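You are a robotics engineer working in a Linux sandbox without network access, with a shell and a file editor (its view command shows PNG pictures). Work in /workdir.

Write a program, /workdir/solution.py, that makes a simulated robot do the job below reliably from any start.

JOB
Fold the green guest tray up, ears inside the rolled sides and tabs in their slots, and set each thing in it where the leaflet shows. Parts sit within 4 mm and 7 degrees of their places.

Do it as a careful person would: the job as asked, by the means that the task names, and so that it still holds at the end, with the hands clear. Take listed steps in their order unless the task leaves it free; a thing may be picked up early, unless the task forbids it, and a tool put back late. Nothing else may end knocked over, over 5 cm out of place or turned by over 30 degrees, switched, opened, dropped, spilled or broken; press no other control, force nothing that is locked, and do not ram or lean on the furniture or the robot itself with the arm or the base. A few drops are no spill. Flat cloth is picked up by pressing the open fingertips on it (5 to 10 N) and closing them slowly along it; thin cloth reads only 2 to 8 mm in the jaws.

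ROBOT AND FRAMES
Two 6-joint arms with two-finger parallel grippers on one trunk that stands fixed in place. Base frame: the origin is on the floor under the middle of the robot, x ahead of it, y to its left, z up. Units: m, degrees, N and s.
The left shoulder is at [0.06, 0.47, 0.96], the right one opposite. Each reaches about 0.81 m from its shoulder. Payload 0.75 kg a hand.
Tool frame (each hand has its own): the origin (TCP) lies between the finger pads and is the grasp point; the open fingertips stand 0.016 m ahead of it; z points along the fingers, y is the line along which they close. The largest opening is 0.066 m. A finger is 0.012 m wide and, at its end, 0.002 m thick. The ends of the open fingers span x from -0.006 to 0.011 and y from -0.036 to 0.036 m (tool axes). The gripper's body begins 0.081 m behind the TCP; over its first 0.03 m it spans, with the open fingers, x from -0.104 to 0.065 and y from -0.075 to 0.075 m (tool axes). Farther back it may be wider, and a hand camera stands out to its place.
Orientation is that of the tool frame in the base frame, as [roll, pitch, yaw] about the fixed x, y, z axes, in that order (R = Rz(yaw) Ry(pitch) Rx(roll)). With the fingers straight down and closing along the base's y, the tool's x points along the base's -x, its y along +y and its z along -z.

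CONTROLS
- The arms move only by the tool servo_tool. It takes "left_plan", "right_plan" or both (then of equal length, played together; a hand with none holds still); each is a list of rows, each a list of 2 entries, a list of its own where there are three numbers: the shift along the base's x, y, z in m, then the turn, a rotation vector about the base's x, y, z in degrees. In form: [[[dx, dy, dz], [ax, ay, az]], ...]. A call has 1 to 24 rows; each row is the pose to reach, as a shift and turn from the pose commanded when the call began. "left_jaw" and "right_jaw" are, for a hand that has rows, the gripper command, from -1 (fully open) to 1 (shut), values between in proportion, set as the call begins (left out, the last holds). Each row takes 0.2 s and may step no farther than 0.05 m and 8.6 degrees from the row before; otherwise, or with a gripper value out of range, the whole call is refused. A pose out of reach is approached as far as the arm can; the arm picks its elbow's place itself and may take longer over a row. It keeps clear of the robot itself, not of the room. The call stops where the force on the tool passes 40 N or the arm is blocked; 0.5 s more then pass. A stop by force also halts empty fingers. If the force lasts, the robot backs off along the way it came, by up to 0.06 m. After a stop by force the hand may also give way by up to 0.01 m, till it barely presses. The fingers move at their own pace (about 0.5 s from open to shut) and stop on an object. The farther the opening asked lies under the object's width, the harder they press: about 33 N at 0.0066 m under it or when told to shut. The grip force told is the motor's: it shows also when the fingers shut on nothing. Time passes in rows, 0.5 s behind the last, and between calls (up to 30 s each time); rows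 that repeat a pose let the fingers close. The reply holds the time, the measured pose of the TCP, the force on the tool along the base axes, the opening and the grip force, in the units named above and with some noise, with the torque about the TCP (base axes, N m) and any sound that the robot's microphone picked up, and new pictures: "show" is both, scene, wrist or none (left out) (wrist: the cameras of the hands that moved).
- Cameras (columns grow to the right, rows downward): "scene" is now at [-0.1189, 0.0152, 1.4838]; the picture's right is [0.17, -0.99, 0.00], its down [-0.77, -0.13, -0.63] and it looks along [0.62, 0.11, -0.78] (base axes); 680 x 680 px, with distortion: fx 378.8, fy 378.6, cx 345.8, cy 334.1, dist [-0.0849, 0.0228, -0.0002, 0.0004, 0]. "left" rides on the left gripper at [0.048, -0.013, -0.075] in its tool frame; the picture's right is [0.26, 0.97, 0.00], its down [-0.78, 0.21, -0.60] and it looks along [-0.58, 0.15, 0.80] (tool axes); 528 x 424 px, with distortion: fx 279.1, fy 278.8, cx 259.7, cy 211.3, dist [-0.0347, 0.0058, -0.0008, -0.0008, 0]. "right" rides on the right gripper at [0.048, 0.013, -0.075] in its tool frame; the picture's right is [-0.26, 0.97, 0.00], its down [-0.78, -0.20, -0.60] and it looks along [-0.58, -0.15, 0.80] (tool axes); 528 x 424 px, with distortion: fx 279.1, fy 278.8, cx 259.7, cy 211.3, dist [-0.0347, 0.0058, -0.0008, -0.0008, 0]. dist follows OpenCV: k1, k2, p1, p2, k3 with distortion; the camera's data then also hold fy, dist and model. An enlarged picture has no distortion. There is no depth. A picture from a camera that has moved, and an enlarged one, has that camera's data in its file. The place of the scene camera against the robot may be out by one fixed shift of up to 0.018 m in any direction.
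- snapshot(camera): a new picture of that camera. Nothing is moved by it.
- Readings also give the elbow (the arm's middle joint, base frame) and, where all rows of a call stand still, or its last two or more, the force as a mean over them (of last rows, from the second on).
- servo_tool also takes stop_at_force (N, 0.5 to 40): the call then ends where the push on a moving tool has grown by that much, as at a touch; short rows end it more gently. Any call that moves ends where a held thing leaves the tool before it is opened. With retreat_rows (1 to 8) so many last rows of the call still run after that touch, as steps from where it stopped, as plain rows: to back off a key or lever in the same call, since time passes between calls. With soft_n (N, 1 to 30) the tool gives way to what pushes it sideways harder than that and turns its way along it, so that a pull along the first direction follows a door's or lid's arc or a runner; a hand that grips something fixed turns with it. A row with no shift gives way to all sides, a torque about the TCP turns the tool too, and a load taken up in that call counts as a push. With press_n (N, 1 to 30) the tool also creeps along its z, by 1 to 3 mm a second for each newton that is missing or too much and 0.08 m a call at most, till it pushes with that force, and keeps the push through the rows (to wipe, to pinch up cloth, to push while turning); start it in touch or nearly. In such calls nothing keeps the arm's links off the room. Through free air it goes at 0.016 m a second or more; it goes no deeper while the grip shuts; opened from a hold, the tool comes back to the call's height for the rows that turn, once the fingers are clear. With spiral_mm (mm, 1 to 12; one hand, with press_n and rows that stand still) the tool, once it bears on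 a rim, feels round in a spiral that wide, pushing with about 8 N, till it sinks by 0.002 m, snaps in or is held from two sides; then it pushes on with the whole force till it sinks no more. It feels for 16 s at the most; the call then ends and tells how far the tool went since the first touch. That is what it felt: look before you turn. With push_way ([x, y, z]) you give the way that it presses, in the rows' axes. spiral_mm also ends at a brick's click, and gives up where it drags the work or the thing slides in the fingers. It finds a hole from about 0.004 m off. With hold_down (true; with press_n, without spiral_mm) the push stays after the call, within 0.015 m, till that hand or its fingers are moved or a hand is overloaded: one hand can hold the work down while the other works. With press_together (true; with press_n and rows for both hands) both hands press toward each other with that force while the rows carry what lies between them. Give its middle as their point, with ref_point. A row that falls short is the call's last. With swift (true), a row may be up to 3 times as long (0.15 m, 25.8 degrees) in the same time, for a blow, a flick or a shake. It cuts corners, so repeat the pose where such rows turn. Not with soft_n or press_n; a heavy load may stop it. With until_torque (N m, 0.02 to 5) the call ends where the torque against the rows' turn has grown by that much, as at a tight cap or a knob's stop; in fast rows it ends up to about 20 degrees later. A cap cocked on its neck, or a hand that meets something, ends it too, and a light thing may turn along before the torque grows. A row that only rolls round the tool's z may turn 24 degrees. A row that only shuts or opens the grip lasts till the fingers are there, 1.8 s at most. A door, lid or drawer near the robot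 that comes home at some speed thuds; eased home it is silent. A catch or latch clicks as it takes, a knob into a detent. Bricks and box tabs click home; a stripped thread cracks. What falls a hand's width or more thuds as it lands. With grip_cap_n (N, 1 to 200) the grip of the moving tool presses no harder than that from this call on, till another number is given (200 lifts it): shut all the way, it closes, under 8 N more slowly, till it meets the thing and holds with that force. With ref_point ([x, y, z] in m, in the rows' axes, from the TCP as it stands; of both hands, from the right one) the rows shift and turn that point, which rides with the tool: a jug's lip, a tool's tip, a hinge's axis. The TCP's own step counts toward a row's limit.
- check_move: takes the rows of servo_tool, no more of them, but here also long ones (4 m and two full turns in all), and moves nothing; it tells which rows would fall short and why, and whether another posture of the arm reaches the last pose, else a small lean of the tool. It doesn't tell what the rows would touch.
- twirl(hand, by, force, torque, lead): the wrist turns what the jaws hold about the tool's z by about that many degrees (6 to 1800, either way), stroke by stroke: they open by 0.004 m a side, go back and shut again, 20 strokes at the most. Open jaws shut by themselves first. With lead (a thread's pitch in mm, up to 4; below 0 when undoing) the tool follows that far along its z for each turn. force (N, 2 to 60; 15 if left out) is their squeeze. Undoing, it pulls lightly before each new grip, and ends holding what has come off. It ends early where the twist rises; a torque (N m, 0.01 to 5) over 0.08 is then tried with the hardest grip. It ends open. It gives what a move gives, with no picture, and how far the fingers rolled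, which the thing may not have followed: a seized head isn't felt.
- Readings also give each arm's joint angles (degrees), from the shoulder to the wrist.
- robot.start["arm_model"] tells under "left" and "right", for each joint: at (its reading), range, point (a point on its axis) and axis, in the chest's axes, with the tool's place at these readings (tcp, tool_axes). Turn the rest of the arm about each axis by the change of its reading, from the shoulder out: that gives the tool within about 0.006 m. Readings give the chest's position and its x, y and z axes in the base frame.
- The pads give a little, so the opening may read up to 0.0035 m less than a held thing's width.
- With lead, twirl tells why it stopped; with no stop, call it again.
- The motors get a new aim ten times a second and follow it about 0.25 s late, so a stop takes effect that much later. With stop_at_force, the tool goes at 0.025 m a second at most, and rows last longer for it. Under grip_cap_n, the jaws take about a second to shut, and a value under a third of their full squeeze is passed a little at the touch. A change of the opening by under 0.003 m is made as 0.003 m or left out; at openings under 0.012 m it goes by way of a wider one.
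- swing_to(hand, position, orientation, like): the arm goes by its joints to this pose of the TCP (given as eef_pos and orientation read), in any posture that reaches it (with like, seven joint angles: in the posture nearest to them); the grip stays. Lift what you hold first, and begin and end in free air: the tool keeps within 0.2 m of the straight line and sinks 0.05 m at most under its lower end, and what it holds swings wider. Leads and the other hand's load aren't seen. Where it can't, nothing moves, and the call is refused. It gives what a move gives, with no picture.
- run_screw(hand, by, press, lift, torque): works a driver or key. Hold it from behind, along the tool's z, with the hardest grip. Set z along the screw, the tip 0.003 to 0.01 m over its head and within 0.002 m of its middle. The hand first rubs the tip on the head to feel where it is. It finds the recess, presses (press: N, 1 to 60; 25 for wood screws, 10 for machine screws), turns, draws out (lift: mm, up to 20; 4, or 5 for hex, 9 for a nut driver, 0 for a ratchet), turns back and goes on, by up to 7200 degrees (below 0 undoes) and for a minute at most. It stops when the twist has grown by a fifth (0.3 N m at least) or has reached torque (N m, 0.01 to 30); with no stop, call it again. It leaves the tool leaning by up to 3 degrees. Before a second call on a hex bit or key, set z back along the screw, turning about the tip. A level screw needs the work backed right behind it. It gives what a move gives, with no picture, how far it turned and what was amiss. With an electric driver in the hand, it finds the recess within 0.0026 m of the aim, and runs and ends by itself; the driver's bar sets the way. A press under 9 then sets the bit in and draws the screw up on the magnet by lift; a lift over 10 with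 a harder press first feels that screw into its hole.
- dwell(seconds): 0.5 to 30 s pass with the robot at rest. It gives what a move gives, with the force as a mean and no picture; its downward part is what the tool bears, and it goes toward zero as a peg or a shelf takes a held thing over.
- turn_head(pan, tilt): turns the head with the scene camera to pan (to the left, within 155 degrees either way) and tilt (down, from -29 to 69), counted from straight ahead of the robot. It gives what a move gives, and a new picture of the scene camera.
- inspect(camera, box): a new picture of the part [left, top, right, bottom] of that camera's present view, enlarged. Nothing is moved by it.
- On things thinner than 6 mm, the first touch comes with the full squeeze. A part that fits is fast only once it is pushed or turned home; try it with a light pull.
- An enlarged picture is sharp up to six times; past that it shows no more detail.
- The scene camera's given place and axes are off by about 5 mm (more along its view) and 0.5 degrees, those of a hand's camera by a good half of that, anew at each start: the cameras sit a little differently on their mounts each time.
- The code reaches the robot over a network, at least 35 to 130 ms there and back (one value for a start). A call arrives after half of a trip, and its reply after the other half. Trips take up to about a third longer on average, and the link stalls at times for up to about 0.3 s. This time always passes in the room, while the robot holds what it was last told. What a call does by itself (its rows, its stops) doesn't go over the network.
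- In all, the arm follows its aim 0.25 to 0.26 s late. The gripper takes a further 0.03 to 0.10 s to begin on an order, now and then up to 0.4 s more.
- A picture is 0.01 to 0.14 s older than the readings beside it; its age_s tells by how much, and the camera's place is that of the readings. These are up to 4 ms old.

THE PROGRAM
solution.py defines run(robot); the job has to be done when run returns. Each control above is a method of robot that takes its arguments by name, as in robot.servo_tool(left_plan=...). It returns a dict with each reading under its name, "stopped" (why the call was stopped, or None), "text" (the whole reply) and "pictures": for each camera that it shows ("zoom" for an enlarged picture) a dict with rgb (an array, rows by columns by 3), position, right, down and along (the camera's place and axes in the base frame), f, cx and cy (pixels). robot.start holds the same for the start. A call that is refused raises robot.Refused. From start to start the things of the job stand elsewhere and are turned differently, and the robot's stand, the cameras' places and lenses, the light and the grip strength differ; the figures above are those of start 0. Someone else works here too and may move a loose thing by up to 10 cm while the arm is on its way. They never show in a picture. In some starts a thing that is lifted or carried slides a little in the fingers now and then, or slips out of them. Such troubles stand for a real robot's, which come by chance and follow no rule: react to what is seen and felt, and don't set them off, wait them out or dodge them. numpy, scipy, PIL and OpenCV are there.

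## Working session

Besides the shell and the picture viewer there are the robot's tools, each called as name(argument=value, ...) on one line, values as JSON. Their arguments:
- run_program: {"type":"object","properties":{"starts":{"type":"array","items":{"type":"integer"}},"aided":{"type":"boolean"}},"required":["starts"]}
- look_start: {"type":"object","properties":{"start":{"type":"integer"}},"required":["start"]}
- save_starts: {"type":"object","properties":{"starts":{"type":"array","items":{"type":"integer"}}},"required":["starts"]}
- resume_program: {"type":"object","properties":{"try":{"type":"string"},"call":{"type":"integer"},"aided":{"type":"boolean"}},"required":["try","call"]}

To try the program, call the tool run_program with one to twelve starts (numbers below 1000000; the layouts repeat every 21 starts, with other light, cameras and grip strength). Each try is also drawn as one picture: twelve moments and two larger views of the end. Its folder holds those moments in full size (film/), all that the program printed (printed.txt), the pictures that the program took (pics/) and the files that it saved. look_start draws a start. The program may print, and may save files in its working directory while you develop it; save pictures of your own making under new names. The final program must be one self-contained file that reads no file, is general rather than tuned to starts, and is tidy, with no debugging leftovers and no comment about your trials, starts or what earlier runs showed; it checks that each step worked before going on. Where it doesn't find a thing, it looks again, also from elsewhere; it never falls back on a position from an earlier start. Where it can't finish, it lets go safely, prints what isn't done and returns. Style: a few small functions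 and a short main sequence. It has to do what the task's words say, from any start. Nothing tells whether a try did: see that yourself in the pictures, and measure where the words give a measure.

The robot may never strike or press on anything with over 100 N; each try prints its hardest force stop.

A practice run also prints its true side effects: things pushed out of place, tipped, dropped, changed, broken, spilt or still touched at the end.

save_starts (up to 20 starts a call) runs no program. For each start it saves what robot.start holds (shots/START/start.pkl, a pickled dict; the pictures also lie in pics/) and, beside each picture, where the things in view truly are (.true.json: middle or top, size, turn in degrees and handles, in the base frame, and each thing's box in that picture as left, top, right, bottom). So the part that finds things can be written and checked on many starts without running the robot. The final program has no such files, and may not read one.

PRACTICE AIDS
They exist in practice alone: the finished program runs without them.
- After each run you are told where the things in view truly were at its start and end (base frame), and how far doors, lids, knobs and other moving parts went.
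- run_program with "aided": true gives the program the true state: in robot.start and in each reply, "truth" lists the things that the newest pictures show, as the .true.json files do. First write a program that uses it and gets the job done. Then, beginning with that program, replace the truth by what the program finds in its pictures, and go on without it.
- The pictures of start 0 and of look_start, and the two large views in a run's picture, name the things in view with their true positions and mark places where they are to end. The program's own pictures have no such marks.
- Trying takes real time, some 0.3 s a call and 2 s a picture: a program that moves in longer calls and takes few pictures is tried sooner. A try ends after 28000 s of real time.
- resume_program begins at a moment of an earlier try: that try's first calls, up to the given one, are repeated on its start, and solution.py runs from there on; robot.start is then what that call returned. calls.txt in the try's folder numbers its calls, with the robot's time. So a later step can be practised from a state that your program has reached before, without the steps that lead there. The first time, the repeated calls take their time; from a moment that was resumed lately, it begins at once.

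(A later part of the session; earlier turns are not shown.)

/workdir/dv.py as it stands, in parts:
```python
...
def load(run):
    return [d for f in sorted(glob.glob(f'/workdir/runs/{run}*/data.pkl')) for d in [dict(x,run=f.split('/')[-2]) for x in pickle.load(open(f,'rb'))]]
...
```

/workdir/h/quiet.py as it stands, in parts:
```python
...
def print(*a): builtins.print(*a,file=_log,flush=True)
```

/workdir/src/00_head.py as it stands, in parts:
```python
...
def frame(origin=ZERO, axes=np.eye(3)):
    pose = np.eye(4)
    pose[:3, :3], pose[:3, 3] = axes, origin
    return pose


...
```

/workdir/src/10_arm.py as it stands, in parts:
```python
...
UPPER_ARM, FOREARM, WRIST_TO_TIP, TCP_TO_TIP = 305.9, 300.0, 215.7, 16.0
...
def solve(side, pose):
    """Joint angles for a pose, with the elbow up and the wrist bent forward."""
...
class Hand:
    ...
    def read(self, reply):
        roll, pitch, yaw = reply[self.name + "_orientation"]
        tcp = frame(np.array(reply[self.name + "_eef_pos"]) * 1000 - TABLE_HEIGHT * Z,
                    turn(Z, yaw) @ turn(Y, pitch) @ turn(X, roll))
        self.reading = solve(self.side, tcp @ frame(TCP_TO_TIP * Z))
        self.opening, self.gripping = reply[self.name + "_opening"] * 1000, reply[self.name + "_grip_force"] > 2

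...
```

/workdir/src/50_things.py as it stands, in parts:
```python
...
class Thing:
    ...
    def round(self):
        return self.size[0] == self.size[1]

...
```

```bash
cd /workdir && cat src/80_carry.py src/85_order.py
```

```text
# ---------------------------------------------------------------- carrying things

HOVER = 90.0                # how high a thing is lifted
TIGHT = -4.0                # the least room for the fingers, whose model is somewhat too large


def grips(thing):
    """Ways to hold a thing, in its own frame. The grips of one list leave it sitting alike in the hand."""
    height = 43 if thing.bottle else 9
    groups = [(thing.size[0], range(0, 360, 15))] if thing.round else [(thing.size[0], (90, 270)), (thing.size[1], (0, 180))]
    for lean, (width, azimuths) in product((0, 10, -10, 20, -20, 28, -28, 35, -35, 42), groups):
        yield [touching([0, 0, height], pointing(lean, azimuth, azimuth), width) for azimuth in azimuths]


def taking(grip, play):
    """Steps that bring the hand down round a thing, with so much play between the fingers, and lift it."""
    around, shut = replace(grip, jaws=min(grip.jaws + play, WIDEST)), replace(grip, jaws=grip.jaws - 6, holding=True)
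    return [raised(around, HOVER), raised(around, 32, exact=True), replace(around, pace=8, exact=True),
            shut, shut, raised(shut, 20, pace=8), raised(shut, HOVER)]


def setting(grip):
    """Steps that set a held thing down and leave it."""
    shut, loose = replace(grip, jaws=grip.jaws - 6, holding=True), replace(grip, jaws=grip.jaws + 8)
    return [raised(shut, HOVER), raised(shut, 48, exact=True), raised(shut, 6, pace=8, exact=True),
            replace(shut, pace=2, force=-0.5 * Z), loose, loose, raised(loose, 35, pace=7), raised(loose, HOVER)]


@dataclass
class Carry:
    """A hand, its grips on a thing, those chosen to take it and to set it down, and the room that they leave."""
    room: float
    thing: Thing
    hand: Hand = None
    alike: list = None
    takes: list = None
    sets: list = None
    goal: np.ndarray = None


def room_among_things(bench, thing):
    """A function that tells how much room a hand has in steps at a thing."""
    obstacles, table = bench.obstacles(thing) + bench.panels(1), [bench.table()]
    return lambda hand, steps: margin(hand.side, steps[:3] + steps[-4:], obstacles, table)


def ways_to_take(bench, thing, pose):
    room = room_among_things(bench, thing)
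    for alike, hand in product(grips(thing), bench.rig.hands):
        options = (taking(grip.moved(pose), play) for play in (24, 14, 10) for grip in alike)
        takes, spare = roomiest(options, lambda steps: room(hand, steps))
        if spare >= (TIGHT if bench.tray.holds(pose[:3, 3]) else 0):
            yield Carry(spare, thing, hand, alike, takes)


def plan_carry(bench, thing, ways, goal):
    """The roomiest plan to bring a thing to a goal, from the ways to take it."""
    def plans():
        yield Carry(-np.inf, thing)
        for way in ways:
            options = sorted((grip.moved(goal) for grip in way.alike), key=lambda grip: apart(grip.pose, way.takes[2].pose)[1])
            sets, spare = roomiest(map(setting, options), lambda steps: room(way.hand, steps))
            yield replace(way, room=min(way.room, spare), sets=sets, goal=goal)

    room = room_among_things(bench, thing)
    return roomiest(plans(), lambda plan: plan.room, 5)[0]


def carry(bench, plan):
    """Take a thing to its goal; if that goes amiss while it is held, put it back."""
    def held():
        return abs(hand.opening + 1 - plan.alike[0].jaws) < 4

    rig, hand, thing = bench.rig, plan.hand, plan.thing
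    if plan.room < TIGHT:
        raise Setback(f"there is no way to move the {thing.name}")
    far = apart(thing.pose, plan.goal)[0] > 15
    rig.travel(hand, plan.takes[0])
    rig.follow(hand, plan.takes[1:2])
    correction = check_thing(bench, hand, thing)
    takes = moved(plan.takes, correction)
    rig.follow(hand, takes[1:])
    if not held():
        raise Setback(f"the {thing.name} is not in the hand")
    try:
        rig.travel(hand, plan.sets[0])
        if far:
            thing.pose = frame(HOVER * Z) @ plan.goal
            correction = check_tray(bench, hand) if bench.tray.holds(plan.goal[:3, 3]) else np.eye(4)
        rig.follow(hand, moved(plan.sets, correction))
        thing.pose = plan.goal
    except Setback:
        if held():
            sets = setting(replace(plan.alike[0], pose=takes[2].pose))
            rig.travel(hand, sets[0])
            rig.follow(hand, sets)
        raise


# ---------------------------------------------------------------- making room

def gap_to_blank(pose, points):
    return min(Box((-x, -y, -99), (x, y, 99), pose).distance(points) for x, y in ((98.2, 155.2), (56.4, 196)))


def route(bench, place):
    """The poses that the tray has yet to go through: flat, it first has to hang its front wall over the table's edge."""
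    yaw = yaw_of(bench.tray.pose)
    overhanging = flat_pose(bench.edge - OVERHANG + (HALF_WIDTH + WALL) * cos(yaw), place[1, 3], yaw)
    return [bench.tray.pose] + [overhanging] * int(bench.tray.angles["wall", FRONT] < STANDING) + [place]


def hindrance(bench, thing, pose, place):
    """How far a thing at a pose reaches into the room needed to bring the tray to a place and fold it there."""
    foot, poses = apply(pose, thing.foot()), route(bench, place)
    lacking = [3 - gap_to_blank(blend(start, end, part), foot) for start, end in zip(poses, poses[1:]) for part in np.linspace(0, 1, 7)]
    lacking.append((58 if thing.bottle else 14) - gap_to_blank(place, foot))
    lacking.append(-Box((0, -170, -99), (170, 170, 99), place).distance(foot) * thing.bottle)
    return max(0, *lacking)


def folding_place(bench):
    """Where both hands reach the tray and little is in the way."""
    def cost(place):
        depths = {thing: hindrance(bench, thing, thing.pose, place) for thing in bench.things}
        return abs(place[1, 3]) / 4 + sum(30 + depth * (not thing.bottle) for thing, depth in depths.items() if depth)

    x = np.clip(385, bench.edge + 66, bench.edge + 112)
    ys = [y for y in range(-95, 96, 5) if y + 238 <= bench.board and np.hypot(*SHOULDER[:2] - [x, -abs(y)]) <= 640]
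    return min((flat_pose(x, y, 0) for y in ys or [bench.board - 238]), key=cost)


def free_spots(bench, thing, near):
    """Poses on the table, those near a point first, at which a thing would stand clear of everything."""
    grid = product(np.arange(40, 350, 10) + bench.edge, np.arange(bench.right_end, bench.board, 10))
    obstacles = bench.obstacles(thing) + bench.panels(1)
    for x, y in sorted(grid, key=lambda spot: np.linalg.norm(spot - near[:2])):
        pose = flat_pose(x, y, 90)
        if min(box.distance(apply(pose, thing.foot()) + 10 * Z) for box in obstacles) > 14:
            yield pose


def plan_aside(bench, thing, near, suits):
    """A plan to carry a thing to a free spot that suits, or its nearest neighbour away if it cannot be taken."""
    ways = list(ways_to_take(bench, thing, thing.pose))
    if not ways:
        crowded = thing.pose
        thing = min((other for other in bench.things if other is not thing), key=lambda other: apart(other.pose, crowded)[0])
        ways, suits = list(ways_to_take(bench, thing, thing.pose)), lambda spot: apart(spot, crowded)[0] > 150
    spots = islice(filter(suits, free_spots(bench, thing, near)), 40 * bool(ways))
    plans = (plan_carry(bench, thing, ways, spot) for spot in spots)
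    enough = min(max((way.room for way in ways), default=0), 5)
    return roomiest(plans, lambda plan: plan.room, enough)[0] or Carry(-np.inf, thing)


# ---------------------------------------------------------------- the job

MOST_STEPS, MOST_SETBACKS = 70, 20


def next_fold(tray):
    """The step of the folding that is due, with its arguments."""
    angles = tray.angles
    if angles["wall", FRONT] > STANDING and angles["wall", BACK] <= CREASED:
        return crease_back_wall,
    for face, least in ((FRONT, STANDING), (BACK, UPRIGHT), (FRONT, UPRIGHT)):
        if angles["wall", face] < least and max(angles["ear", face, LEFT], angles["ear", face, RIGHT]) < 20:
            return fold_wall, face
    sides = [side for side in (LEFT, RIGHT) if not tray.locked(side)]
    for side, face in product(sides, (FRONT, BACK)):
        if angles["ear", face, side] < 70:
            return fold_ear, face, side
    for side in sides:
        if angles["outer", side] < 22:
            return crease_end, side
    return roll_end, sides[0]


def fold_further(bench):
    """Do one more thing toward a folded tray."""
    flat, goal = bench.tray.angles["wall", FRONT] < STANDING, route(bench, bench.place)[1]
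    x, y, _ = np.abs(goal - bench.tray.pose)[:3, 3]
    hindering = [thing for thing in bench.things if hindrance(bench, thing, thing.pose, bench.place) > 4]
    if hindering:
        thing = max(hindering, key=lambda thing: thing.pose[0, 3])
        carry(bench, plan_aside(bench, thing, thing.pose[:3, 3], lambda spot: not hindrance(bench, thing, spot, bench.place)))
    elif flat and (x > 4 or y > 12):
        slide(bench, goal)
    elif not flat and not in_place(bench.tray.pose, goal, 12, 5):
        shift(bench, goal)
    else:
        step, *arguments = next_fold(bench.tray)
        step(bench, *arguments)


def place_of(thing, tray):
    return tray.pose @ flat_pose(*np.multiply(thing.place, -tray.printed), 90, CARD)


def misplaced(bench):
    places = {thing: place_of(thing, bench.tray) for thing in bench.things}
    return [thing for thing, place in places.items() if not in_place(thing.turned_like(thing.pose, place), place, thing.leeway, 4)]


def set_in(bench, thing):
    """Bring a thing to its place in the tray, or first to a spot from where there is more room to do so."""
    def plan_from(pose):
        return plan_carry(bench, thing, ways_to_take(bench, thing, pose), goal)

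    goal = place_of(thing, bench.tray)
    plan = plan_from(thing.pose)
    if plan.room < 1:
        detour = plan_aside(bench, thing, (thing.pose[:3, 3] + goal[:3, 3]) / 2, lambda spot: plan_from(spot).room > 3)
        plan = detour if detour.room > min(plan.room, 0) else plan
    carry(bench, plan)


def fill_further(bench):
    """Do one more thing toward a full tray. A thing that has been in its place, or adjusted, is given more leeway."""
    wrong = misplaced(bench)
    for thing in bench.things:
        if thing not in wrong or thing is wrong[0] and bench.tray.holds(thing.pose[:3, 3]):
            thing.leeway = min(thing.leeway + 0.4, 3.0)
    set_in(bench, wrong[0])


def survey(rig):
    """Calibrate on the flat blank and take stock of the workplace."""
    rig.park_both()
    tray = Tray(np.eye(4))
    if not any(seek_tray(rig, tray, pan) for pan in (0, 30, -30)):
        raise Setback("the blank is not in view")
    rig.turn_head(0, HEAD_TILT)
    scene = rig.zoom(tray.pose[:3, 3], 480)
    if fit_pose(tray, card_sight(scene, tray, 40, gripper(scene)), (60, 40, 25, 15, 9, 6)) < MATCHING:
        raise Setback("what is in view is not the flat blank")
    calibrate(rig, tray, scene, {hand: photograph_blank(rig, tray, hand) for hand in rig.hands})
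    middle = tray.pose[:3, 3]
    wide = rig.zoom(middle + 30 * X, 860)
    edge = table_edge(wide, middle)
    bench = Bench(rig, tray, leaflet_things(), edge, board_edge(wide, middle, edge), leaflet_pose(wide, tray), middle[1] - 300)
    rig.back = edge + 230
    find_things(bench)
    bench.right_end = min(thing.pose[1, 3] for thing in bench.things) - 8
    bench.place = folding_place(bench)
    return bench


def advance(bench):
    """Take stock and do the next thing that is due; True if nothing is left to do."""
    look(bench)
    if not bench.tray.finished:
        fold_further(bench)
    elif misplaced(bench):
        fill_further(bench)
    else:
        return True
    return False


def persist(rig, step, attempts):
    """Repeat a step till it gives a result, letting go after each setback."""
    setbacks = 0
    for _ in range(attempts):
        try:
            result = step()
            if result:
                return result
        except Setback as setback:
            print("Setback:", setback)
            rig.release()
            setbacks += 1
            if setbacks > MOST_SETBACKS:
                break
    raise GiveUp("the tries are used up")


def run(robot):
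    rig, bench = Rig(robot), None
    try:
        bench = persist(rig, lambda: survey(rig), 3)
        persist(rig, lambda: advance(bench), MOST_STEPS)
        print("The tray is folded and filled.")
    except (GiveUp, Setback, robot.Refused) as reason:
        folded = bench and bench.tray.finished
        left = "placing " + ", ".join(thing.name for thing in misplaced(bench)) if folded else "folding and filling the tray"
        print(f"Not done: {left} ({reason}).")
        rig.release()
        rig.park_both()
```

```bash
cd /workdir && cat > t70.py <<'E'
exec(open('dv.py').read())
L=pickle.load(open(sys.argv[1],'rb'))
V=[(7,.5,.5),(7,.5,.25),(13,.5,.5),(13,.5,.25),(7,0,.5)]
bad=sorted({l['k'] for l in L if l['n'] in(7,13) and l['e'][0]>3.5})
print(len(L),bad)
for k in bad[:5]:
    print('--',k,V[k%5])
    for l in L:
        if l['k']==k and l['n']<20:
            tq=solve(l['side'],l['true']@frame(TCP_TO_TIP*Z))
            print(l['n'],'el %.0f'%l['aim'][2],'cmd-aim',(tq+l['bend']-l['aim'])[:5].round(2),'q-aim',(l['q']-l['aim'])[:5].round(2),'dr',l['drive'][:3].round(1),'e %.1f'%l['e'][0])
E
python3 t70.py runs/073_start31/set.pkl | head -70
```

```text
585 [1, 3, 7, 8, 12, 13, 17, 23, 25, 26, 29, 31, 32, 41, 43, 45, 46, 49, 51, 54, 57]
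-- 1 (7, 0.5, 0.25)
10 el 53 cmd-aim [ 0.01  0.46  0.52  0.09 -0.17] q-aim [-0.11 -0.1  -0.21  0.32  0.43] dr [1. 1. 1.] e 1.9
7 el 53 cmd-aim [ 0.09  0.54  0.68 -0.15 -0.5 ] q-aim [-0.03  0.36  0.19  0.01 -0.11] dr [1. 1. 1.] e 4.3
7 el 53 cmd-aim [ 0.02 -1.22 -0.18  0.09  0.04] q-aim [ 0.04  0.23 -0.75 -0.05  0.6 ] dr [ 0.6 -1.  -1. ] e 2.1
7 el 53 cmd-aim [-0.27 -1.4   0.62  0.42 -0.39] q-aim [ 0.01 -0.   -0.31  0.15  0.15] dr [-0.6 -1.   1. ] e 1.8
7 el 53 cmd-aim [-0.17 -0.5   0.87 -0.1  -0.51] q-aim [-0.11 -0.1   0.41 -0.01 -0.32] dr [-0.2  0.   1. ] e 1.7
11 el 56 cmd-aim [ 0.1   0.36  0.94 -0.11 -0.54] q-aim [-0.01 -0.05  0.04 -0.16  0.14] dr [1. 1. 1.] e 1.0
7 el 56 cmd-aim [-0.08  0.31  0.25  0.32 -0.65] q-aim [-0.02 -0.06  0.14  0.14 -0.42] dr [ 0.2  0.9 -0.6] e 1.1
7 el 56 cmd-aim [-0.05  0.38  0.    0.05 -0.28] q-aim [-0.02 -0.01  0.06  0.15 -0.37] dr [ 0.3  0.9 -1. ] e 1.2
7 el 56 cmd-aim [-0.04 -0.27 -0.06 -0.06  0.01] q-aim [-0.02  0.01 -0.07 -0.05 -0.02] dr [ 0.3  0.2 -1. ] e 0.6
-- 3 (13, 0.5, 0.25)
11 el 50 cmd-aim [ 0.39  0.81 -0.43 -0.33  0.28] q-aim [ 0.12 -0.33  0.81 -0.1  -0.54] dr [ 1.  1. -1.] e 2.0
10 el 57 cmd-aim [-0.09  0.76  0.37 -0.33  0.04] q-aim [-0.09 -0.21  0.49 -0.11 -0.44] dr [-1.  1.  1.] e 1.4
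13 el 57 cmd-aim [ 0.37  0.82 -0.39 -0.25  0.31] q-aim [ 0.04  0.04  0.26  0.04 -0.21] dr [ 1.  1. -1.] e 1.8
13 el 57 cmd-aim [ 0.06 -0.89 -0.62 -0.46  0.48] q-aim [-0.08 -0.17 -0.11  0.03 -0.21] dr [-0.6 -0.7 -1. ] e 2.5
13 el 57 cmd-aim [ 0.34  0.76  0.22 -0.46  0.62] q-aim [-0.05  0.31  0.23 -0.14  0.36] dr [1. 1. 1.] e 4.7
13 el 57 cmd-aim [ 0.34 -0.97 -0.52 -0.29  0.18] q-aim [ 0.01  0.26 -0.84  0.06  0.3 ] dr [ 0.8 -1.  -1. ] e 3.2
11 el 59 cmd-aim [ 0.17  0.49  0.15 -0.36  0.13] q-aim [ 0.03 -0.1  -0.04  0.08 -0.15] dr [-0.1  1.   1. ] e 1.4
13 el 59 cmd-aim [ 0.09  0.57  0.06 -0.47  0.32] q-aim [ 0.   -0.07  0.44  0.09 -0.42] dr [-0.6  1.   0.6] e 1.7
13 el 59 cmd-aim [ 0.18  0.63 -0.52 -0.53  0.64] q-aim [ 0.   -0.07  0.3   0.05 -0.13] dr [-0.  1. -1.] e 1.3
13 el 59 cmd-aim [ 0.17  0.68 -0.74 -0.54  0.71] q-aim [-0.04  0.   -0.29  0.07  0.25] dr [-0.1  1.  -1. ] e 1.6
13 el 59 cmd-aim [ 0.31 -0.21  0.03 -0.62  0.17] q-aim [-0.    0.02 -0.36 -0.21  0.22] dr [ 0.7 -0.   1. ] e 2.0
-- 7 (13, 0.5, 0.5)
10 el 56 cmd-aim [-0.17  0.51  0.72  0.4  -0.32] q-aim [ 0.07 -0.15  0.16  0.21  0.  ] dr [-1.  1.  1.] e 1.6
13 el 56 cmd-aim [-0.24  0.67 -0.01  0.09 -0.27] q-aim [-0.    0.15  0.23  0.1  -0.27] dr [-1.  1. -1.] e 2.5
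13 el 56 cmd-aim [-0.07 -1.23 -0.28 -0.   -0.05] q-aim [-0.01 -0.31 -0.3  -0.38 -0.01] dr [ 0.1 -1.  -1. ] e 5.0
13 el 56 cmd-aim [-0.05  0.55  0.59  0.35 -0.11] q-aim [-0.01 -0.25  0.58  0.1  -0.23] dr [0.1 1.  1. ] e 1.9
13 el 56 cmd-aim [-0.06  0.81 -0.26  0.18  0.08] q-aim [-0.01  0.16  0.12 -0.01 -0.07] dr [ 0.1  1.  -1. ] e 2.1
12 el 59 cmd-aim [-0.04  0.8   0.31  0.25 -0.11] q-aim [ 0.01  0.08 -0.09  0.   -0.09] dr [0.2 1.  1. ] e 0.7
13 el 59 cmd-aim [-0.1  -0.99  0.39  0.24  0.1 ] q-aim [ 0.02  0.03 -0.05 -0.01  0.32] dr [-0.2 -1.   1. ] e 1.0
13 el 59 cmd-aim [-0.15 -0.54  0.39  0.26 -0.19] q-aim [ 0.02 -0.1   0.48 -0.   -0.28] dr [-0.4 -0.5  0.8] e 2.0
13 el 59 cmd-aim [-0.16  0.75 -0.43  0.26  0.07] q-aim [ 0.   -0.02  0.12 -0.1  -0.3 ] dr [-0.4  1.  -1. ] e 0.7
13 el 59 cmd-aim [-0.1   0.19 -0.55  0.37  0.38] q-aim [ 0.01 -0.01 -0.47  0.    0.38] dr [-0.   0.3 -1. ] e 2.7
-- 8 (13, 0.5, 0.25)
10 el 60 cmd-aim [ 0.17  0.89 -0.15 -0.26  0.24] q-aim [ 0.05 -0.03 -0.31 -0.09 -0.09] dr [0.2 1.  1. ] e 2.6
13 el 60 cmd-aim [ 0.    0.53  0.08 -0.2   0.64] q-aim [ 0.03 -0.07  0.78 -0.04 -0.49] dr [-0.8  0.5  1. ] e 3.9
13 el 60 cmd-aim [ 0.04  0.96 -0.9  -0.21  0.9 ] q-aim [ 0.    0.14  0.07 -0.   -0.18] dr [-0.5  1.  -1. ] e 1.7
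13 el 60 cmd-aim [ 0.11 -0.73 -0.99 -0.29  0.96] q-aim [-0.04 -0.   -0.35  0.21 -0.01] dr [-0. -1. -1.] e 2.7
13 el 60 cmd-aim [ 0.23  0.08 -0.27 -0.47  0.71] q-aim [ 0.   -0.04  0.11 -0.06 -0.19] dr [0.6 0.  1. ] e 0.4
11 el 62 cmd-aim [ 0.12  0.81 -0.2  -0.24  0.32] q-aim [-0.08 -0.13 -0.18 -0.03  0.01] dr [-0.  1.  1.] e 2.4
13 el 62 cmd-aim [ 0.31  0.9  -0.06 -0.3   0.55] q-aim [-0.01 -0.05  0.49 -0.04 -0.55] dr [1. 1. 1.] e 2.1
13 el 62 cmd-aim [ 0.19  0.86 -0.85 -0.24  1.  ] q-aim [-0.02 -0.05  0.29  0.05 -0.02] dr [ 0.2  0.9 -1. ] e 1.6
13 el 62 cmd-aim [ 0.22  0.9  -1.06 -0.46  0.84] q-aim [ 0.02  0.29 -0.62 -0.02  0.32] dr [ 0.4  0.9 -1. ] e 1.7
13 el 62 cmd-aim [ 0.1  -0.79 -0.21 -0.32  0.49] q-aim [-0.02  0.16 -0.26 -0.01  0.1 ] dr [-0.3 -1.   1. ] e 0.8
-- 12 (13, 0.5, 0.5)
9 el 38 cmd-aim [ 0.23  0.83 -0.55 -0.15  0.19] q-aim [ 0.11 -0.52  0.93  0.03 -0.61] dr [ 1.  1. -1.] e 1.5
10 el 46 cmd-aim [-0.06  0.76  0.18 -0.27  0.01] q-aim [-0.   -0.26  0.25 -0.03  0.21] dr [-1.  1.  1.] e 2.0
13 el 46 cmd-aim [ 0.09  1.02 -0.52 -0.19 -0.2 ] q-aim [ 0.01  0.67 -0.48  0.04 -0.49] dr [ 0.1  1.  -1. ] e 4.9
13 el 46 cmd-aim [ 0.06 -1.1   0.22 -0.29  0.3 ] q-aim [-0.04  0.57 -0.34  0.08  0.69] dr [-0.1 -1.   1. ] e 4.1
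13 el 46 cmd-aim [ 0.21 -1.6   0.52 -0.39 -0.15] q-aim [-0.04 -0.5   0.31 -0.1   0.17] dr [ 0.7 -1.   1. ] e 3.5
13 el 46 cmd-aim [ 0.23  0.47 -0.31 -0.18 -0.36] q-aim [ 0.01 -0.11 -0.27 -0.01 -0.33] dr [ 0.7  1.  -1. ] e 3.6
11 el 49 cmd-aim [ 0.09  0.42  0.38 -0.23 -0.41] q-aim [ 0.02 -0.53  0.4   0.09 -0.56] dr [-0.2  1.   1. ] e 3.3
13 el 49 cmd-aim [ 0.07  0.92 -0.39 -0.34  0.08] q-aim [ 0.02  0.04  0.38  0.01 -0.52] dr [-0.3  1.  -1. ] e 2.3
13 el 49 cmd-aim [ 0.07 -0.78 -0.83 -0.31  0.61] q-aim [-0.06  0.14 -0.84 -0.    0.69] dr [-0.3 -0.6 -1. ] e 3.2
13 el 49 cmd-aim [ 0.29 -1.26  0.37 -0.3  -0.11] q-aim [-0.05  0.   -0.45 -0.01  0.55] dr [ 1. -1.  1.] e 2.4
13 el 49 cmd-aim [ 0.29 -0.23  0.85 -0.27 -0.64] q-aim [-0.    0.01  1.25  0.1  -1.25] dr [ 0.8 -0.   1. ] e 6.7
```

```bash
cd /workdir && cat src/20_view.py src/30_tray.py src/35_state.py src/40_calib.py
```

```text
# ---------------------------------------------------------------- pictures

class View:
    """A picture without distortion, and the pose of the camera that took it."""

    def __init__(self, picture, error=np.eye(4)):
        self.focal = np.array([picture["f"], picture.get("fy") or picture["f"]])
        self.centre = np.array([picture["cx"], picture["cy"]])
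        self.rgb = np.asarray(picture["rgb"])
        if picture.get("dist") is not None:
            lens = np.vstack([np.column_stack([np.diag(self.focal), self.centre]), Z])
            self.rgb = cv2.undistort(self.rgb, lens, np.array(picture["dist"], float))
        self.rgb = self.rgb.astype(np.float32)
        axes = np.column_stack([picture[name] for name in ("right", "down", "along")])
        self.stated = frame(np.array(picture["position"]) * 1000 - TABLE_HEIGHT * Z, axes)
        self.pose = error @ self.stated

    @property
    def eye(self):
        return self.pose[:3, 3]

    @property
    def middle(self):
        return np.array(self.rgb.shape[1::-1]) / 2

    @property
    def pixels(self):
        return np.dstack(np.indices(self.rgb.shape[:2])[::-1])

    def project(self, points):
        local = (points - self.eye) @ self.pose[:3, :3]
        return self.centre + self.focal * local[..., :2] / np.maximum(local[..., 2:], 5)

    def scale(self, point):
        """Pixels for each mm at a point."""
        return self.focal[0] / max((point - self.eye) @ self.pose[:3, 2], 50)

    def rays(self, pixels):
        slopes = (pixels - self.centre) / self.focal
        return slopes @ self.pose[:3, :2].T + self.pose[:3, 2]

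    def on_level(self, pixels, height=0.0):
        """Where the rays through these pixels meet a level plane."""
        rays = self.rays(pixels)
        return self.eye + rays * (height - self.eye[2]) / np.minimum(rays[..., 2:], -1e-3)

    def sample(self, image, pixels, order=1):
        return ndimage.map_coordinates(image, [pixels[..., 1], pixels[..., 0]], order=order, mode="nearest")

    def contains(self, pixels, border=4):
        return ((pixels > border) & (pixels < np.array(self.rgb.shape[1::-1]) - 1 - border)).all(-1)

    def paint(self, polygons):
        """Mask of the pixels covered by polygons in space."""
        mask = np.zeros(self.rgb.shape[:2], np.uint8)
        for polygon in polygons:
            corners = np.clip(self.project(polygon), -3e4, 3e4)
            cv2.fillPoly(mask, [np.round(corners * 16).astype(np.int32)], 1, shift=4)
        return mask > 0


def opened(mask, width):
    return cv2.morphologyEx(mask.astype(np.uint8), cv2.MORPH_OPEN, np.ones((width, width), np.uint8)) > 0


def grown(mask, width):
    return cv2.dilate(mask.astype(np.uint8), np.ones((2 * width + 1,) * 2, np.uint8)) > 0


def blobs(mask, smallest):
    """Masks of the connected parts of a mask, the largest first."""
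    _, labels, stats, _ = cv2.connectedComponentsWithStats(mask.astype(np.uint8), connectivity=4)
    areas = stats[1:, cv2.CC_STAT_AREA]
    return [labels == index + 1 for index in np.argsort(-areas) if areas[index] >= smallest]


def pixels_of(mask):
    return np.argwhere(mask)[:, ::-1].astype(float)


def borders(view, strength, inside):
    """Points where an image falls off steeply beside a mask, with the outward normals there."""
    smooth = cv2.GaussianBlur(strength, (0, 0), 0.9)
    fall = -np.dstack(np.gradient(smooth)[::-1])
    steep = np.linalg.norm(fall, axis=2)
    candidates = grown(inside, 3) & (steep > 2) & (steep > 0.12 * smooth)
    points, normals = pixels_of(candidates), unit(fall[candidates])
    before, here, after = (view.sample(steep, points + k * normals) for k in (-1, 0, 1))
    points += normals * (0.5 * (before - after) / np.minimum(before - 2 * here + after, -1e-6))[:, None]
    within = view.sample(smooth, points - 2.5 * normals)
    beyond = np.minimum(*(view.sample(smooth, points + k * normals) for k in (1.5, 3)))
    good = (here >= before) & (here > after) & (beyond < 0.5 * within) & view.contains(points)
    good &= view.sample(inside, points - 2.5 * normals, 0)
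    return points[good], normals[good]


def draw(view, outline):
    """Pixels and outward normals of an outline in space."""
    points, tangents, outwards = outline
    pixels = view.project(points)
    across = unit(view.project(points + tangents) - pixels)[:, ::-1] * [1, -1]
    return pixels, across * np.sign(((view.project(points + outwards) - pixels) * across).sum(1))[:, None]


def match(view, seen, outline, gate):
    """Pair border points with the nearest like-facing points of an outline in space."""
    (pixels, normals), (drawn, across) = seen, draw(view, outline)
    spacing = 2 * view.focal[0] / np.linalg.norm(outline[0] - view.eye, axis=1).min()
    weight = 2 * gate + 2 * spacing
    distance, nearest = cKDTree(np.c_[drawn, weight * across]).query(np.c_[pixels, weight * normals])
    miss = ((drawn[nearest] - pixels) * across[nearest]).sum(1)
    good = (distance < 1.3 * gate + spacing) & (np.abs(miss) < gate)
    return good, nearest, across[nearest]


def fit(model, sights, prior, spread, gates, start=None):
    """Adjust numbers so that outlines meet the borders seen.

    model(numbers) gives a pair of camera pose and thing's pose for each sight, which is a view,
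    its border points and the thing's outline. Returns the numbers and each sight's share of
    border points that were met.
    """
    def misses(numbers, pairs, gate):
        errors = [(numbers - prior) / spread]
        for (view, _, _), (camera, thing), (points, pixels, across) in zip(sights, model(numbers), pairs):
            view.pose = camera
            miss = ((view.project(apply(thing, points)) - pixels) * across).sum(1) / (0.3 * gate)
            errors.append(np.sign(miss) * np.sqrt(np.log1p(miss**2) * 40 / (len(miss) + 100)))
        return np.concatenate(errors)

    numbers, shares = np.array(prior if start is None else start, float), []
    for gate in gates:
        pairs, shares = [], []
        for (view, seen, outline), (camera, thing) in zip(sights, model(numbers)):
            view.pose = inverse(thing) @ camera
            good, nearest, across = match(view, seen, outline, gate)
            pairs.append((outline[0][nearest[good]], seen[0][good], across[good]))
            shares.append(good.sum() / max(len(good), 1))
        numbers = least_squares(misses, numbers, x_scale=spread, max_nfev=6, args=(pairs, gate)).x
    misses(numbers, pairs, gates[-1])
    return numbers, np.array(shares)


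# ---------------------------------------------------------------- the tray

CARD = 1.6
HALF_WIDTH, HALF_LENGTH, WALL = 56.0, 105.9, 42.1
EAR_CREASE, END_FLAP = 103.5, 87.1
FRONT, BACK, LEFT, RIGHT = -1, 1, 1, -1
CREASED = 9.0               # from this angle on a fingertip gets under a long wall
STANDING = 58.0             # from this angle on a long wall can be gripped
UPRIGHT = 83.0              # from this angle on its ears lie low enough for an end to roll over them


@dataclass
class Panel:
    """A panel as it lies in the flat blank, and the crease that joins it to its parent."""
    parent: object
    pivot: tuple
    axis: np.ndarray
    corners: np.ndarray


def blank_panels():
    def flat(corners, face=1, side=1):
        return np.array([[x * face, y * side, CARD / 2] for x, y in corners])

    def strip(near, far, near_half, far_half, side):
        return flat([(-near_half, near), (near_half, near), (far_half, far), (-far_half, far)], side=side)

    panels = {"base": Panel(None, (0, 0), Z, strip(-105.9, 105.9, 56, 56, 1))}
    for face in (FRONT, BACK):
        corners = flat([(56, -103.5), (98.2, -103.5), (98.2, 103.5), (56, 103.5)], face)
        panels["wall", face] = Panel("base", (56 * face, 0), -face * Y, corners)
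    for face, side in product((FRONT, BACK), (LEFT, RIGHT)):
        corners = flat([(58, 103.5), (96.5, 103.5), (94.4, 130), (81.1, 155.2), (62, 155.2)], face, side)
        panels["ear", face, side] = Panel(("wall", face), (0, EAR_CREASE * side), side * X, corners)
    for side in (LEFT, RIGHT):
        panels["outer", side] = Panel("base", (0, 105.9 * side), side * X, strip(105.9, 147.9, 56.4, 56.4, side))
        panels["top", side] = Panel(("outer", side), (0, 147.9 * side), side * X, strip(147.9, 152.6, 55.4, 55.4, side))
        panels["inner", side] = Panel(("top", side), (0, 152.6 * side), side * X,
                                      strip(152.6, 193, 53.4, 50.7, side))
    return panels


PANELS = blank_panels()
SLOTS = [np.array([[x * face, y * side, CARD] for x, y in ((17.6, 99.3), (41.3, 99.3), (41.3, 102.8), (17.6, 102.8))])
         for face, side in product((FRONT, BACK), (LEFT, RIGHT))]


def rim(corners, spacing=3.0):
    """Points along a polygon's edges, with the edges' directions and the way out of the polygon."""
    points, tangents, outwards = [], [], []
    for start, end in zip(corners, np.roll(corners, -1, 0)):
        count = int(np.linalg.norm(end - start) / spacing) + 1
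        tangent, away = unit(end - start), start - corners.mean(0)
        points.append(start + np.outer((np.arange(count) + 0.5) / count, end - start))
        tangents.append([tangent] * count)
        outwards.append([unit(away - tangent * (away @ tangent))] * count)
    return np.vstack(points), np.vstack(tangents), np.vstack(outwards)


def joined(outlines):
    return tuple(np.vstack(part) for part in zip(*outlines))


def chosen(outline, which):
    return tuple(part[which] for part in outline)


RIMS = {name: rim(panel.corners) for name, panel in PANELS.items()}
SLOT_RIMS = joined((points, tangents, -outwards) for points, tangents, outwards in map(rim, SLOTS))


@dataclass
class Tray:
    """The tray's pose (x to the back, y to the left) and the angle of each crease."""
    pose: np.ndarray
    angles: dict = field(default_factory=lambda: dict.fromkeys(PANELS, 0.0))
    clicked: frozenset = frozenset()        # the sides whose tabs were heard going home
    printed: int = FRONT                    # the long wall that bears the name

    def placed(self, name):
        """Pose that takes a panel from the flat blank to its place in the tray's frame."""
        panel = PANELS[name]
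        if panel.parent is None:
            return np.eye(4)
        return self.placed(panel.parent) @ swing(np.r_[panel.pivot, CARD / 2], panel.axis, self.angles[name])

    def rolled(self, side):
        """The slope of an end's inner panel: 0 in the flat blank, 270 with its tabs in their slots."""
        return sum(self.angles[name, side] for name in ("outer", "top", "inner"))

    def locked(self, side):
        return side in self.clicked and self.rolled(side) > 240

    @property
    def finished(self):
        return self.locked(LEFT) and self.locked(RIGHT)

    def polygons(self):
        return [apply(self.pose @ self.placed(name), panel.corners) for name, panel in PANELS.items()]

    def holds(self, point):
        return (np.abs(apply(inverse(self.pose), point))[:2] < [HALF_WIDTH, HALF_LENGTH]).all()

    def between(self, eye, point):
        """The panels whose planes part a point from the eye."""
        return [polygon for polygon in self.polygons()
                if np.prod(([eye, point] - polygon[0]) @ np.cross(*(polygon[1:3] - polygon[0]))) < 0]

    def outline(self, view):
        """The edges at which the green ends in a view, in the tray's frame: the silhouette, slots and cut edges."""
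        eye, polygons, rims, cuts = apply(inverse(self.pose), view.eye), [], [], []
        for name, (points, tangents, outwards) in RIMS.items():
            pose = self.placed(name)
            points, tangents, outwards = apply(pose, points), tangents @ pose[:3, :3].T, outwards @ pose[:3, :3].T
            normal = pose[:3, 2] * np.sign(pose[:3, 2] @ (eye - points[0]))
            edge_on = (unit(eye - points) * outwards).sum(1)
            polygons.append(apply(pose, PANELS[name].corners))
            crease = (edge_on > 0) & (np.abs(tangents[:, 0]) > 0.999) & (name[0] in ("outer", "top", "inner"))
            top = (edge_on > 0.4) & (outwards[:, 2] > 0.5) & (name[0] in ("wall", "ear"))
            rims.append(chosen((points + np.where(crease, -1, 1)[:, None] * normal * CARD / 2, tangents, outwards), ~top))
            cuts += [(points[top] + way * CARD / 2, tangents[top], np.tile(-way, (top.sum(), 1))) for way in (normal, -normal)]
        rims, cuts = joined(rims), joined(cuts)
        cuts = joined([SLOT_RIMS, chosen(cuts, covered(eye, polygons, cuts[0] - 2.5 * cuts[2], -np.inf))])
        return joined([chosen(rims, ~covered(eye, polygons, rims[0] + 3 * rims[2], -np.inf)),
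                       chosen(cuts, ~covered(eye, polygons, cuts[0], 1.2))])


def covered(eye, polygons, points, depth):
    """Which points are in line with one of some convex polygons, as seen from the eye, and so far behind it."""
    result = np.zeros(len(points), bool)
    for corners in np.array([polygon[[0, 1, 2, 3, -1]] for polygon in polygons]) - eye:
        sides = np.cross(corners, np.roll(corners, -1, 0))
        turning = np.sign(sides[0] @ corners[2])
        away = unit(sides.sum(0)) * turning
        result |= ((points - eye) @ sides.T * turning >= 0).all(1) & ((points - eye - corners[0]) @ away > depth)
    return result


def green(view):
    red, grn, blue = cv2.split(cv2.GaussianBlur(view.rgb, (0, 0), 0.8))
    return (grn - red > 0.16 * grn + 3) & (grn > 1.05 * blue)


def gripper(view):
    """Mask of the dark parts of the robot."""
    smooth = cv2.GaussianBlur(view.rgb, (0, 0), 0.8)
    return opened((smooth.max(2) < 105) & (np.ptp(smooth, axis=2) < 0.3 * smooth.max(2) + 4) & ~green(view), 5)


def card_mask(view, tray, slack):
    """The green in a view that belongs to the tray and not to the leaflet."""
    expected = grown(view.paint(tray.polygons()), slack)
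    mask = np.zeros_like(expected)
    for blob in blobs(green(view), 60):
        if expected[blob].mean() > 0.5:
            mask |= blob
    return mask


def card_sight(view, tray, slack, hidden):
    """A view, the borders of the card in it apart from those along what hides it, and the tray's outline."""
    points, normals = borders(view, view.rgb[..., 1] - view.rgb[..., 0], card_mask(view, tray, slack))
    clear = ~view.sample(grown(hidden, 3), points, 0)
    return view, (points[clear], normals[clear]), tray.outline(view)


def spread_on_table(view, mask):
    """Middle, direction of the short axis and area of a mask that is laid on the table."""
    points = view.on_level(pixels_of(mask))
    weights = ((points - view.eye) @ view.pose[:3, 2])**3 / (view.eye[2] * view.focal.prod())
    middle = np.average(points, 0, weights)
    short = np.linalg.eigh(np.cov(points[:, :2].T, aweights=weights))[1][:, 0]
    return middle, wrap(np.degrees(np.arctan2(short[1], short[0])), 180), weights.sum()


def roughly_place(view, tray):
    """Shift and turn the tray onto the largest green patch that lies on the table, if there is one."""
    mask = grown(opened(green(view), 3), int(3 * view.scale(500 * X)))
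    patches = [spread_on_table(view, blob) for blob in blobs(mask, 800)[:12]]
    patches = [patch for patch in patches if patch[0][0] < 620 and patch[2] > 15000]
    if not patches:
        return False
    middle, direction, _ = max(patches, key=lambda patch: patch[2])
    tray.pose = flat_pose(*middle[:2], direction)
    for _ in range(2):
        drawn, drawn_direction, _ = spread_on_table(view, view.paint(tray.polygons()))
        x, y, _ = tray.pose[:3, 3] + middle - drawn
        tray.pose = flat_pose(x, y, yaw_of(tray.pose) + wrap(direction - drawn_direction, 180))
    return True


# ---------------------------------------------------------------- how the tray lies and how far it is folded

ROLL = np.array([[0, 0, 0], [36, 1, 1], [45, 15, 10], [51, 59, 33], [89.5, 89, 91.5]])


def fit_pose(tray, sight, gates):
    """Shift and turn the tray onto the borders seen; returns the share of them that it meets."""
    camera, start, spread = sight[0].pose, tray.pose, gates[0] / np.array([3, 3, 8])
    numbers, shares = fit(lambda numbers: [(camera, start @ flat_pose(*numbers))], [sight], ZERO, spread, gates)
    tray.pose = start @ flat_pose(*numbers)
    return shares[0]


def fit_angles(tray, view, seen, hidden, coarse):
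    """Set each crease to the angle at which the most of the tray's outline is borne out by the borders seen."""
    def likeness(change):
        points, tangents, outwards = replace(tray, angles=tray.angles | change).outline(view)
        pixels, across = draw(view, (apply(tray.pose, points), tangents @ tray.pose[:3, :3].T, outwards @ tray.pose[:3, :3].T))
        misses = tree.query(np.c_[pixels, 3 * across], distance_upper_bound=9)[0]
        return (np.exp(-(misses / (3.5 if coarse else 2))**2) - 0.3)[view.contains(pixels) & ~view.sample(hidden, pixels, 0)].sum()

    tree = cKDTree(np.c_[seen[0], 3 * seen[1]])
    for name in sorted(PANELS, key=lambda name: (name[0] != "outer", name[0] != "wall")):
        if name[0] == "ear" and tray.rolled(name[2]) > 100 or name[0] == "wall" and tray.finished:
            tray.angles = tray.angles | {name: 89.5}
            continue
        if name[0] not in ("wall", "ear", "outer") or name[0] == "ear" and tray.angles["wall", name[1]] < STANDING:
            continue
        angles = range(-36 * (name[0] == "ear"), 101, 4) if coarse else tray.angles[name] + np.arange(-3, 4)
        changes = [{}] + [{name: angle} for angle in angles]
        if coarse and name[0] == "outer":
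            states = np.vstack([np.linspace(start, end, 7)[1:] for start, end in zip(ROLL, ROLL[1:])])
            changes += [dict(zip(product(("outer", "top", "inner"), name[1:]), state)) for state in states]
        tray.angles = tray.angles | max(changes, key=lambda change: likeness(change) - 2 * bool(change))


def printed_wall(view, tray):
    """Which long wall bears the name in light letters, judging by the outside of the front one."""
    face = list(product(-HALF_WIDTH - np.arange(12, 30), range(-45, 46), [0]))
    red = view.sample(view.rgb[..., 0], view.project(apply(tray.pose @ tray.placed(("wall", FRONT)), face)))
    return FRONT if (red > 1.4 * np.median(red) + 5).mean() > 0.16 else BACK


def measure_tray(view, tray, things):
    """Find the tray's pose and angles anew; returns the share of the green borders that they explain."""
    def sight():
        return card_sight(view, tray, 40, hidden)

    hidden = silhouettes(view, things)
    fit_pose(tray, sight(), (40, 25, 15, 9, 5, 3))
    for coarse in (True, True, False):
        fit_angles(tray, view, sight()[1], hidden, coarse)
        share = fit_pose(tray, sight(), (6, 3, 2))
    tray.printed = printed_wall(view, tray)
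    return share


# ---------------------------------------------------------------- calibration

SCENE_SPREAD = [10, 10, 10, 0.6, 0.6, 0.6]
HAND_SPREAD = [2, 1, 1, 4, 2.5, 2.5,        # joints
               5, 3, 2, 0.4, 0.4, 0.1,      # foot of the arm
               3, 3, 3, 0.4, 0.4, 0.4]      # mount of the camera
VIEWPOINTS = [(-90, 120, 120, 5, 90, 180), (-130, 40, 120, 20, 90, 170), (-110, 60, 120, 35, 110, 150),
              (-120, 150, 110, 15, 20, 200), (-40, 190, 150, 10, 180, 135), (-60, 170, 110, 20, 90, 90),
              (30, 260, 130, 0, 90, 90), (-20, 130, 120, 30, 130, 45)]


def finger_outline():
    """The edges of the open fingertips that the hand's camera sees."""
    near, far = np.array([7.8, 33.75, 0.7]), np.array([-2.3, 33.2, 0.7])
    edges = ((near - 0.5 * Y, far, Z - Y), (near, near + [3.9, 9.6, -20], X + Z / 2), (far, far + [-7, 1.9, -20], -Y))
    parts = np.linspace(0.1, 0.9, 8)[:, None]
    outline = joined((start + parts * (end - start), [unit(end - start)] * 8, [unit(outward)] * 8)
                     for start, end, outward in edges)
    return joined([outline, [part * [1, -1, 1] for part in outline]])


def finger_sight(views):
    """What stays dark in all views of a hand is its fingers."""
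    darkness = np.clip(150 - np.percentile([view.rgb.max(2) for view in views], 85, axis=0), 0, 100)
    view = copy(views[0])
    return view, borders(view, darkness.astype(np.float32), darkness > 60), finger_outline()


def photograph_blank(rig, tray, hand):
    """Readings and views of one hand from several places over the blank."""
    shots = []
    for x, y, z, lean, toward, azimuth in VIEWPOINTS:
        step = Step(frame([x, y, z], pointing(lean, toward, azimuth)), WIDEST)
        pose = within_reach(hand.side, step.moved(tray.pose @ mirror(1, hand.side)).pose)
        rig.travel(hand, Step(pose, WIDEST, exact=len(shots) % 3 == 0))
        shots.append((rig.hand_view(hand), hand.reading))
    rig.park(hand)
    return shots


def calibrate(rig, tray, scene, shots):
    """Find the errors of the joints and cameras from pictures of the flat blank."""
    def model(numbers):
        cameras, fingers = [scene.stated @ nudge(numbers[3:9])], []
        for hand, (offsets, foot, mount) in zip(rig.hands, numbers[9:].reshape(2, 3, 6)):
            shoulder = frame(SHOULDER * [1, hand.side, 1])
            hand.offsets, hand.mount_error = offsets, nudge(mount)
            hand.foot_error = shoulder @ nudge(foot) @ inverse(shoulder)
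            cameras += [hand.camera(reading, view.stated) for view, reading in shots[hand]]
            fingers.append((cameras[-1], hand.pose_at(shots[hand][-1][1] + offsets)))
        return [(camera, flat_pose(*numbers[:3])) for camera in cameras] + fingers

    views = [scene] + [view for hand in rig.hands for view, _ in shots[hand]]
    fingers = [finger_sight([view for view, _ in shots[hand]]) for hand in rig.hands]
    prior, spread = np.r_[tray.pose[:2, 3], yaw_of(tray.pose), np.zeros(42)], np.r_[30, 30, 5, SCENE_SPREAD, HAND_SPREAD * 2]
    numbers = prior
    for slack, extra, gates in ((25, [], (60, 40, 28, 18, 12)), (6, fingers, (12, 12, 7, 4, 2.5, 2, 2))):
        sights = [card_sight(view, tray, slack, gripper(view)) for view in views] + extra
        numbers, shares = fit(model, sights, prior, spread, gates, numbers)
        tray.pose = flat_pose(*numbers[:3])
    if min(shares[0], *np.median(shares[1:len(views)].reshape(2, -1), 1)) < 0.7:
        model(prior)
        raise Setback("the pictures of the blank do not agree")
    rig.scene_error = scene.pose @ inverse(scene.stated)
    for hand in rig.hands:
        hand.aim = hand.joints
```

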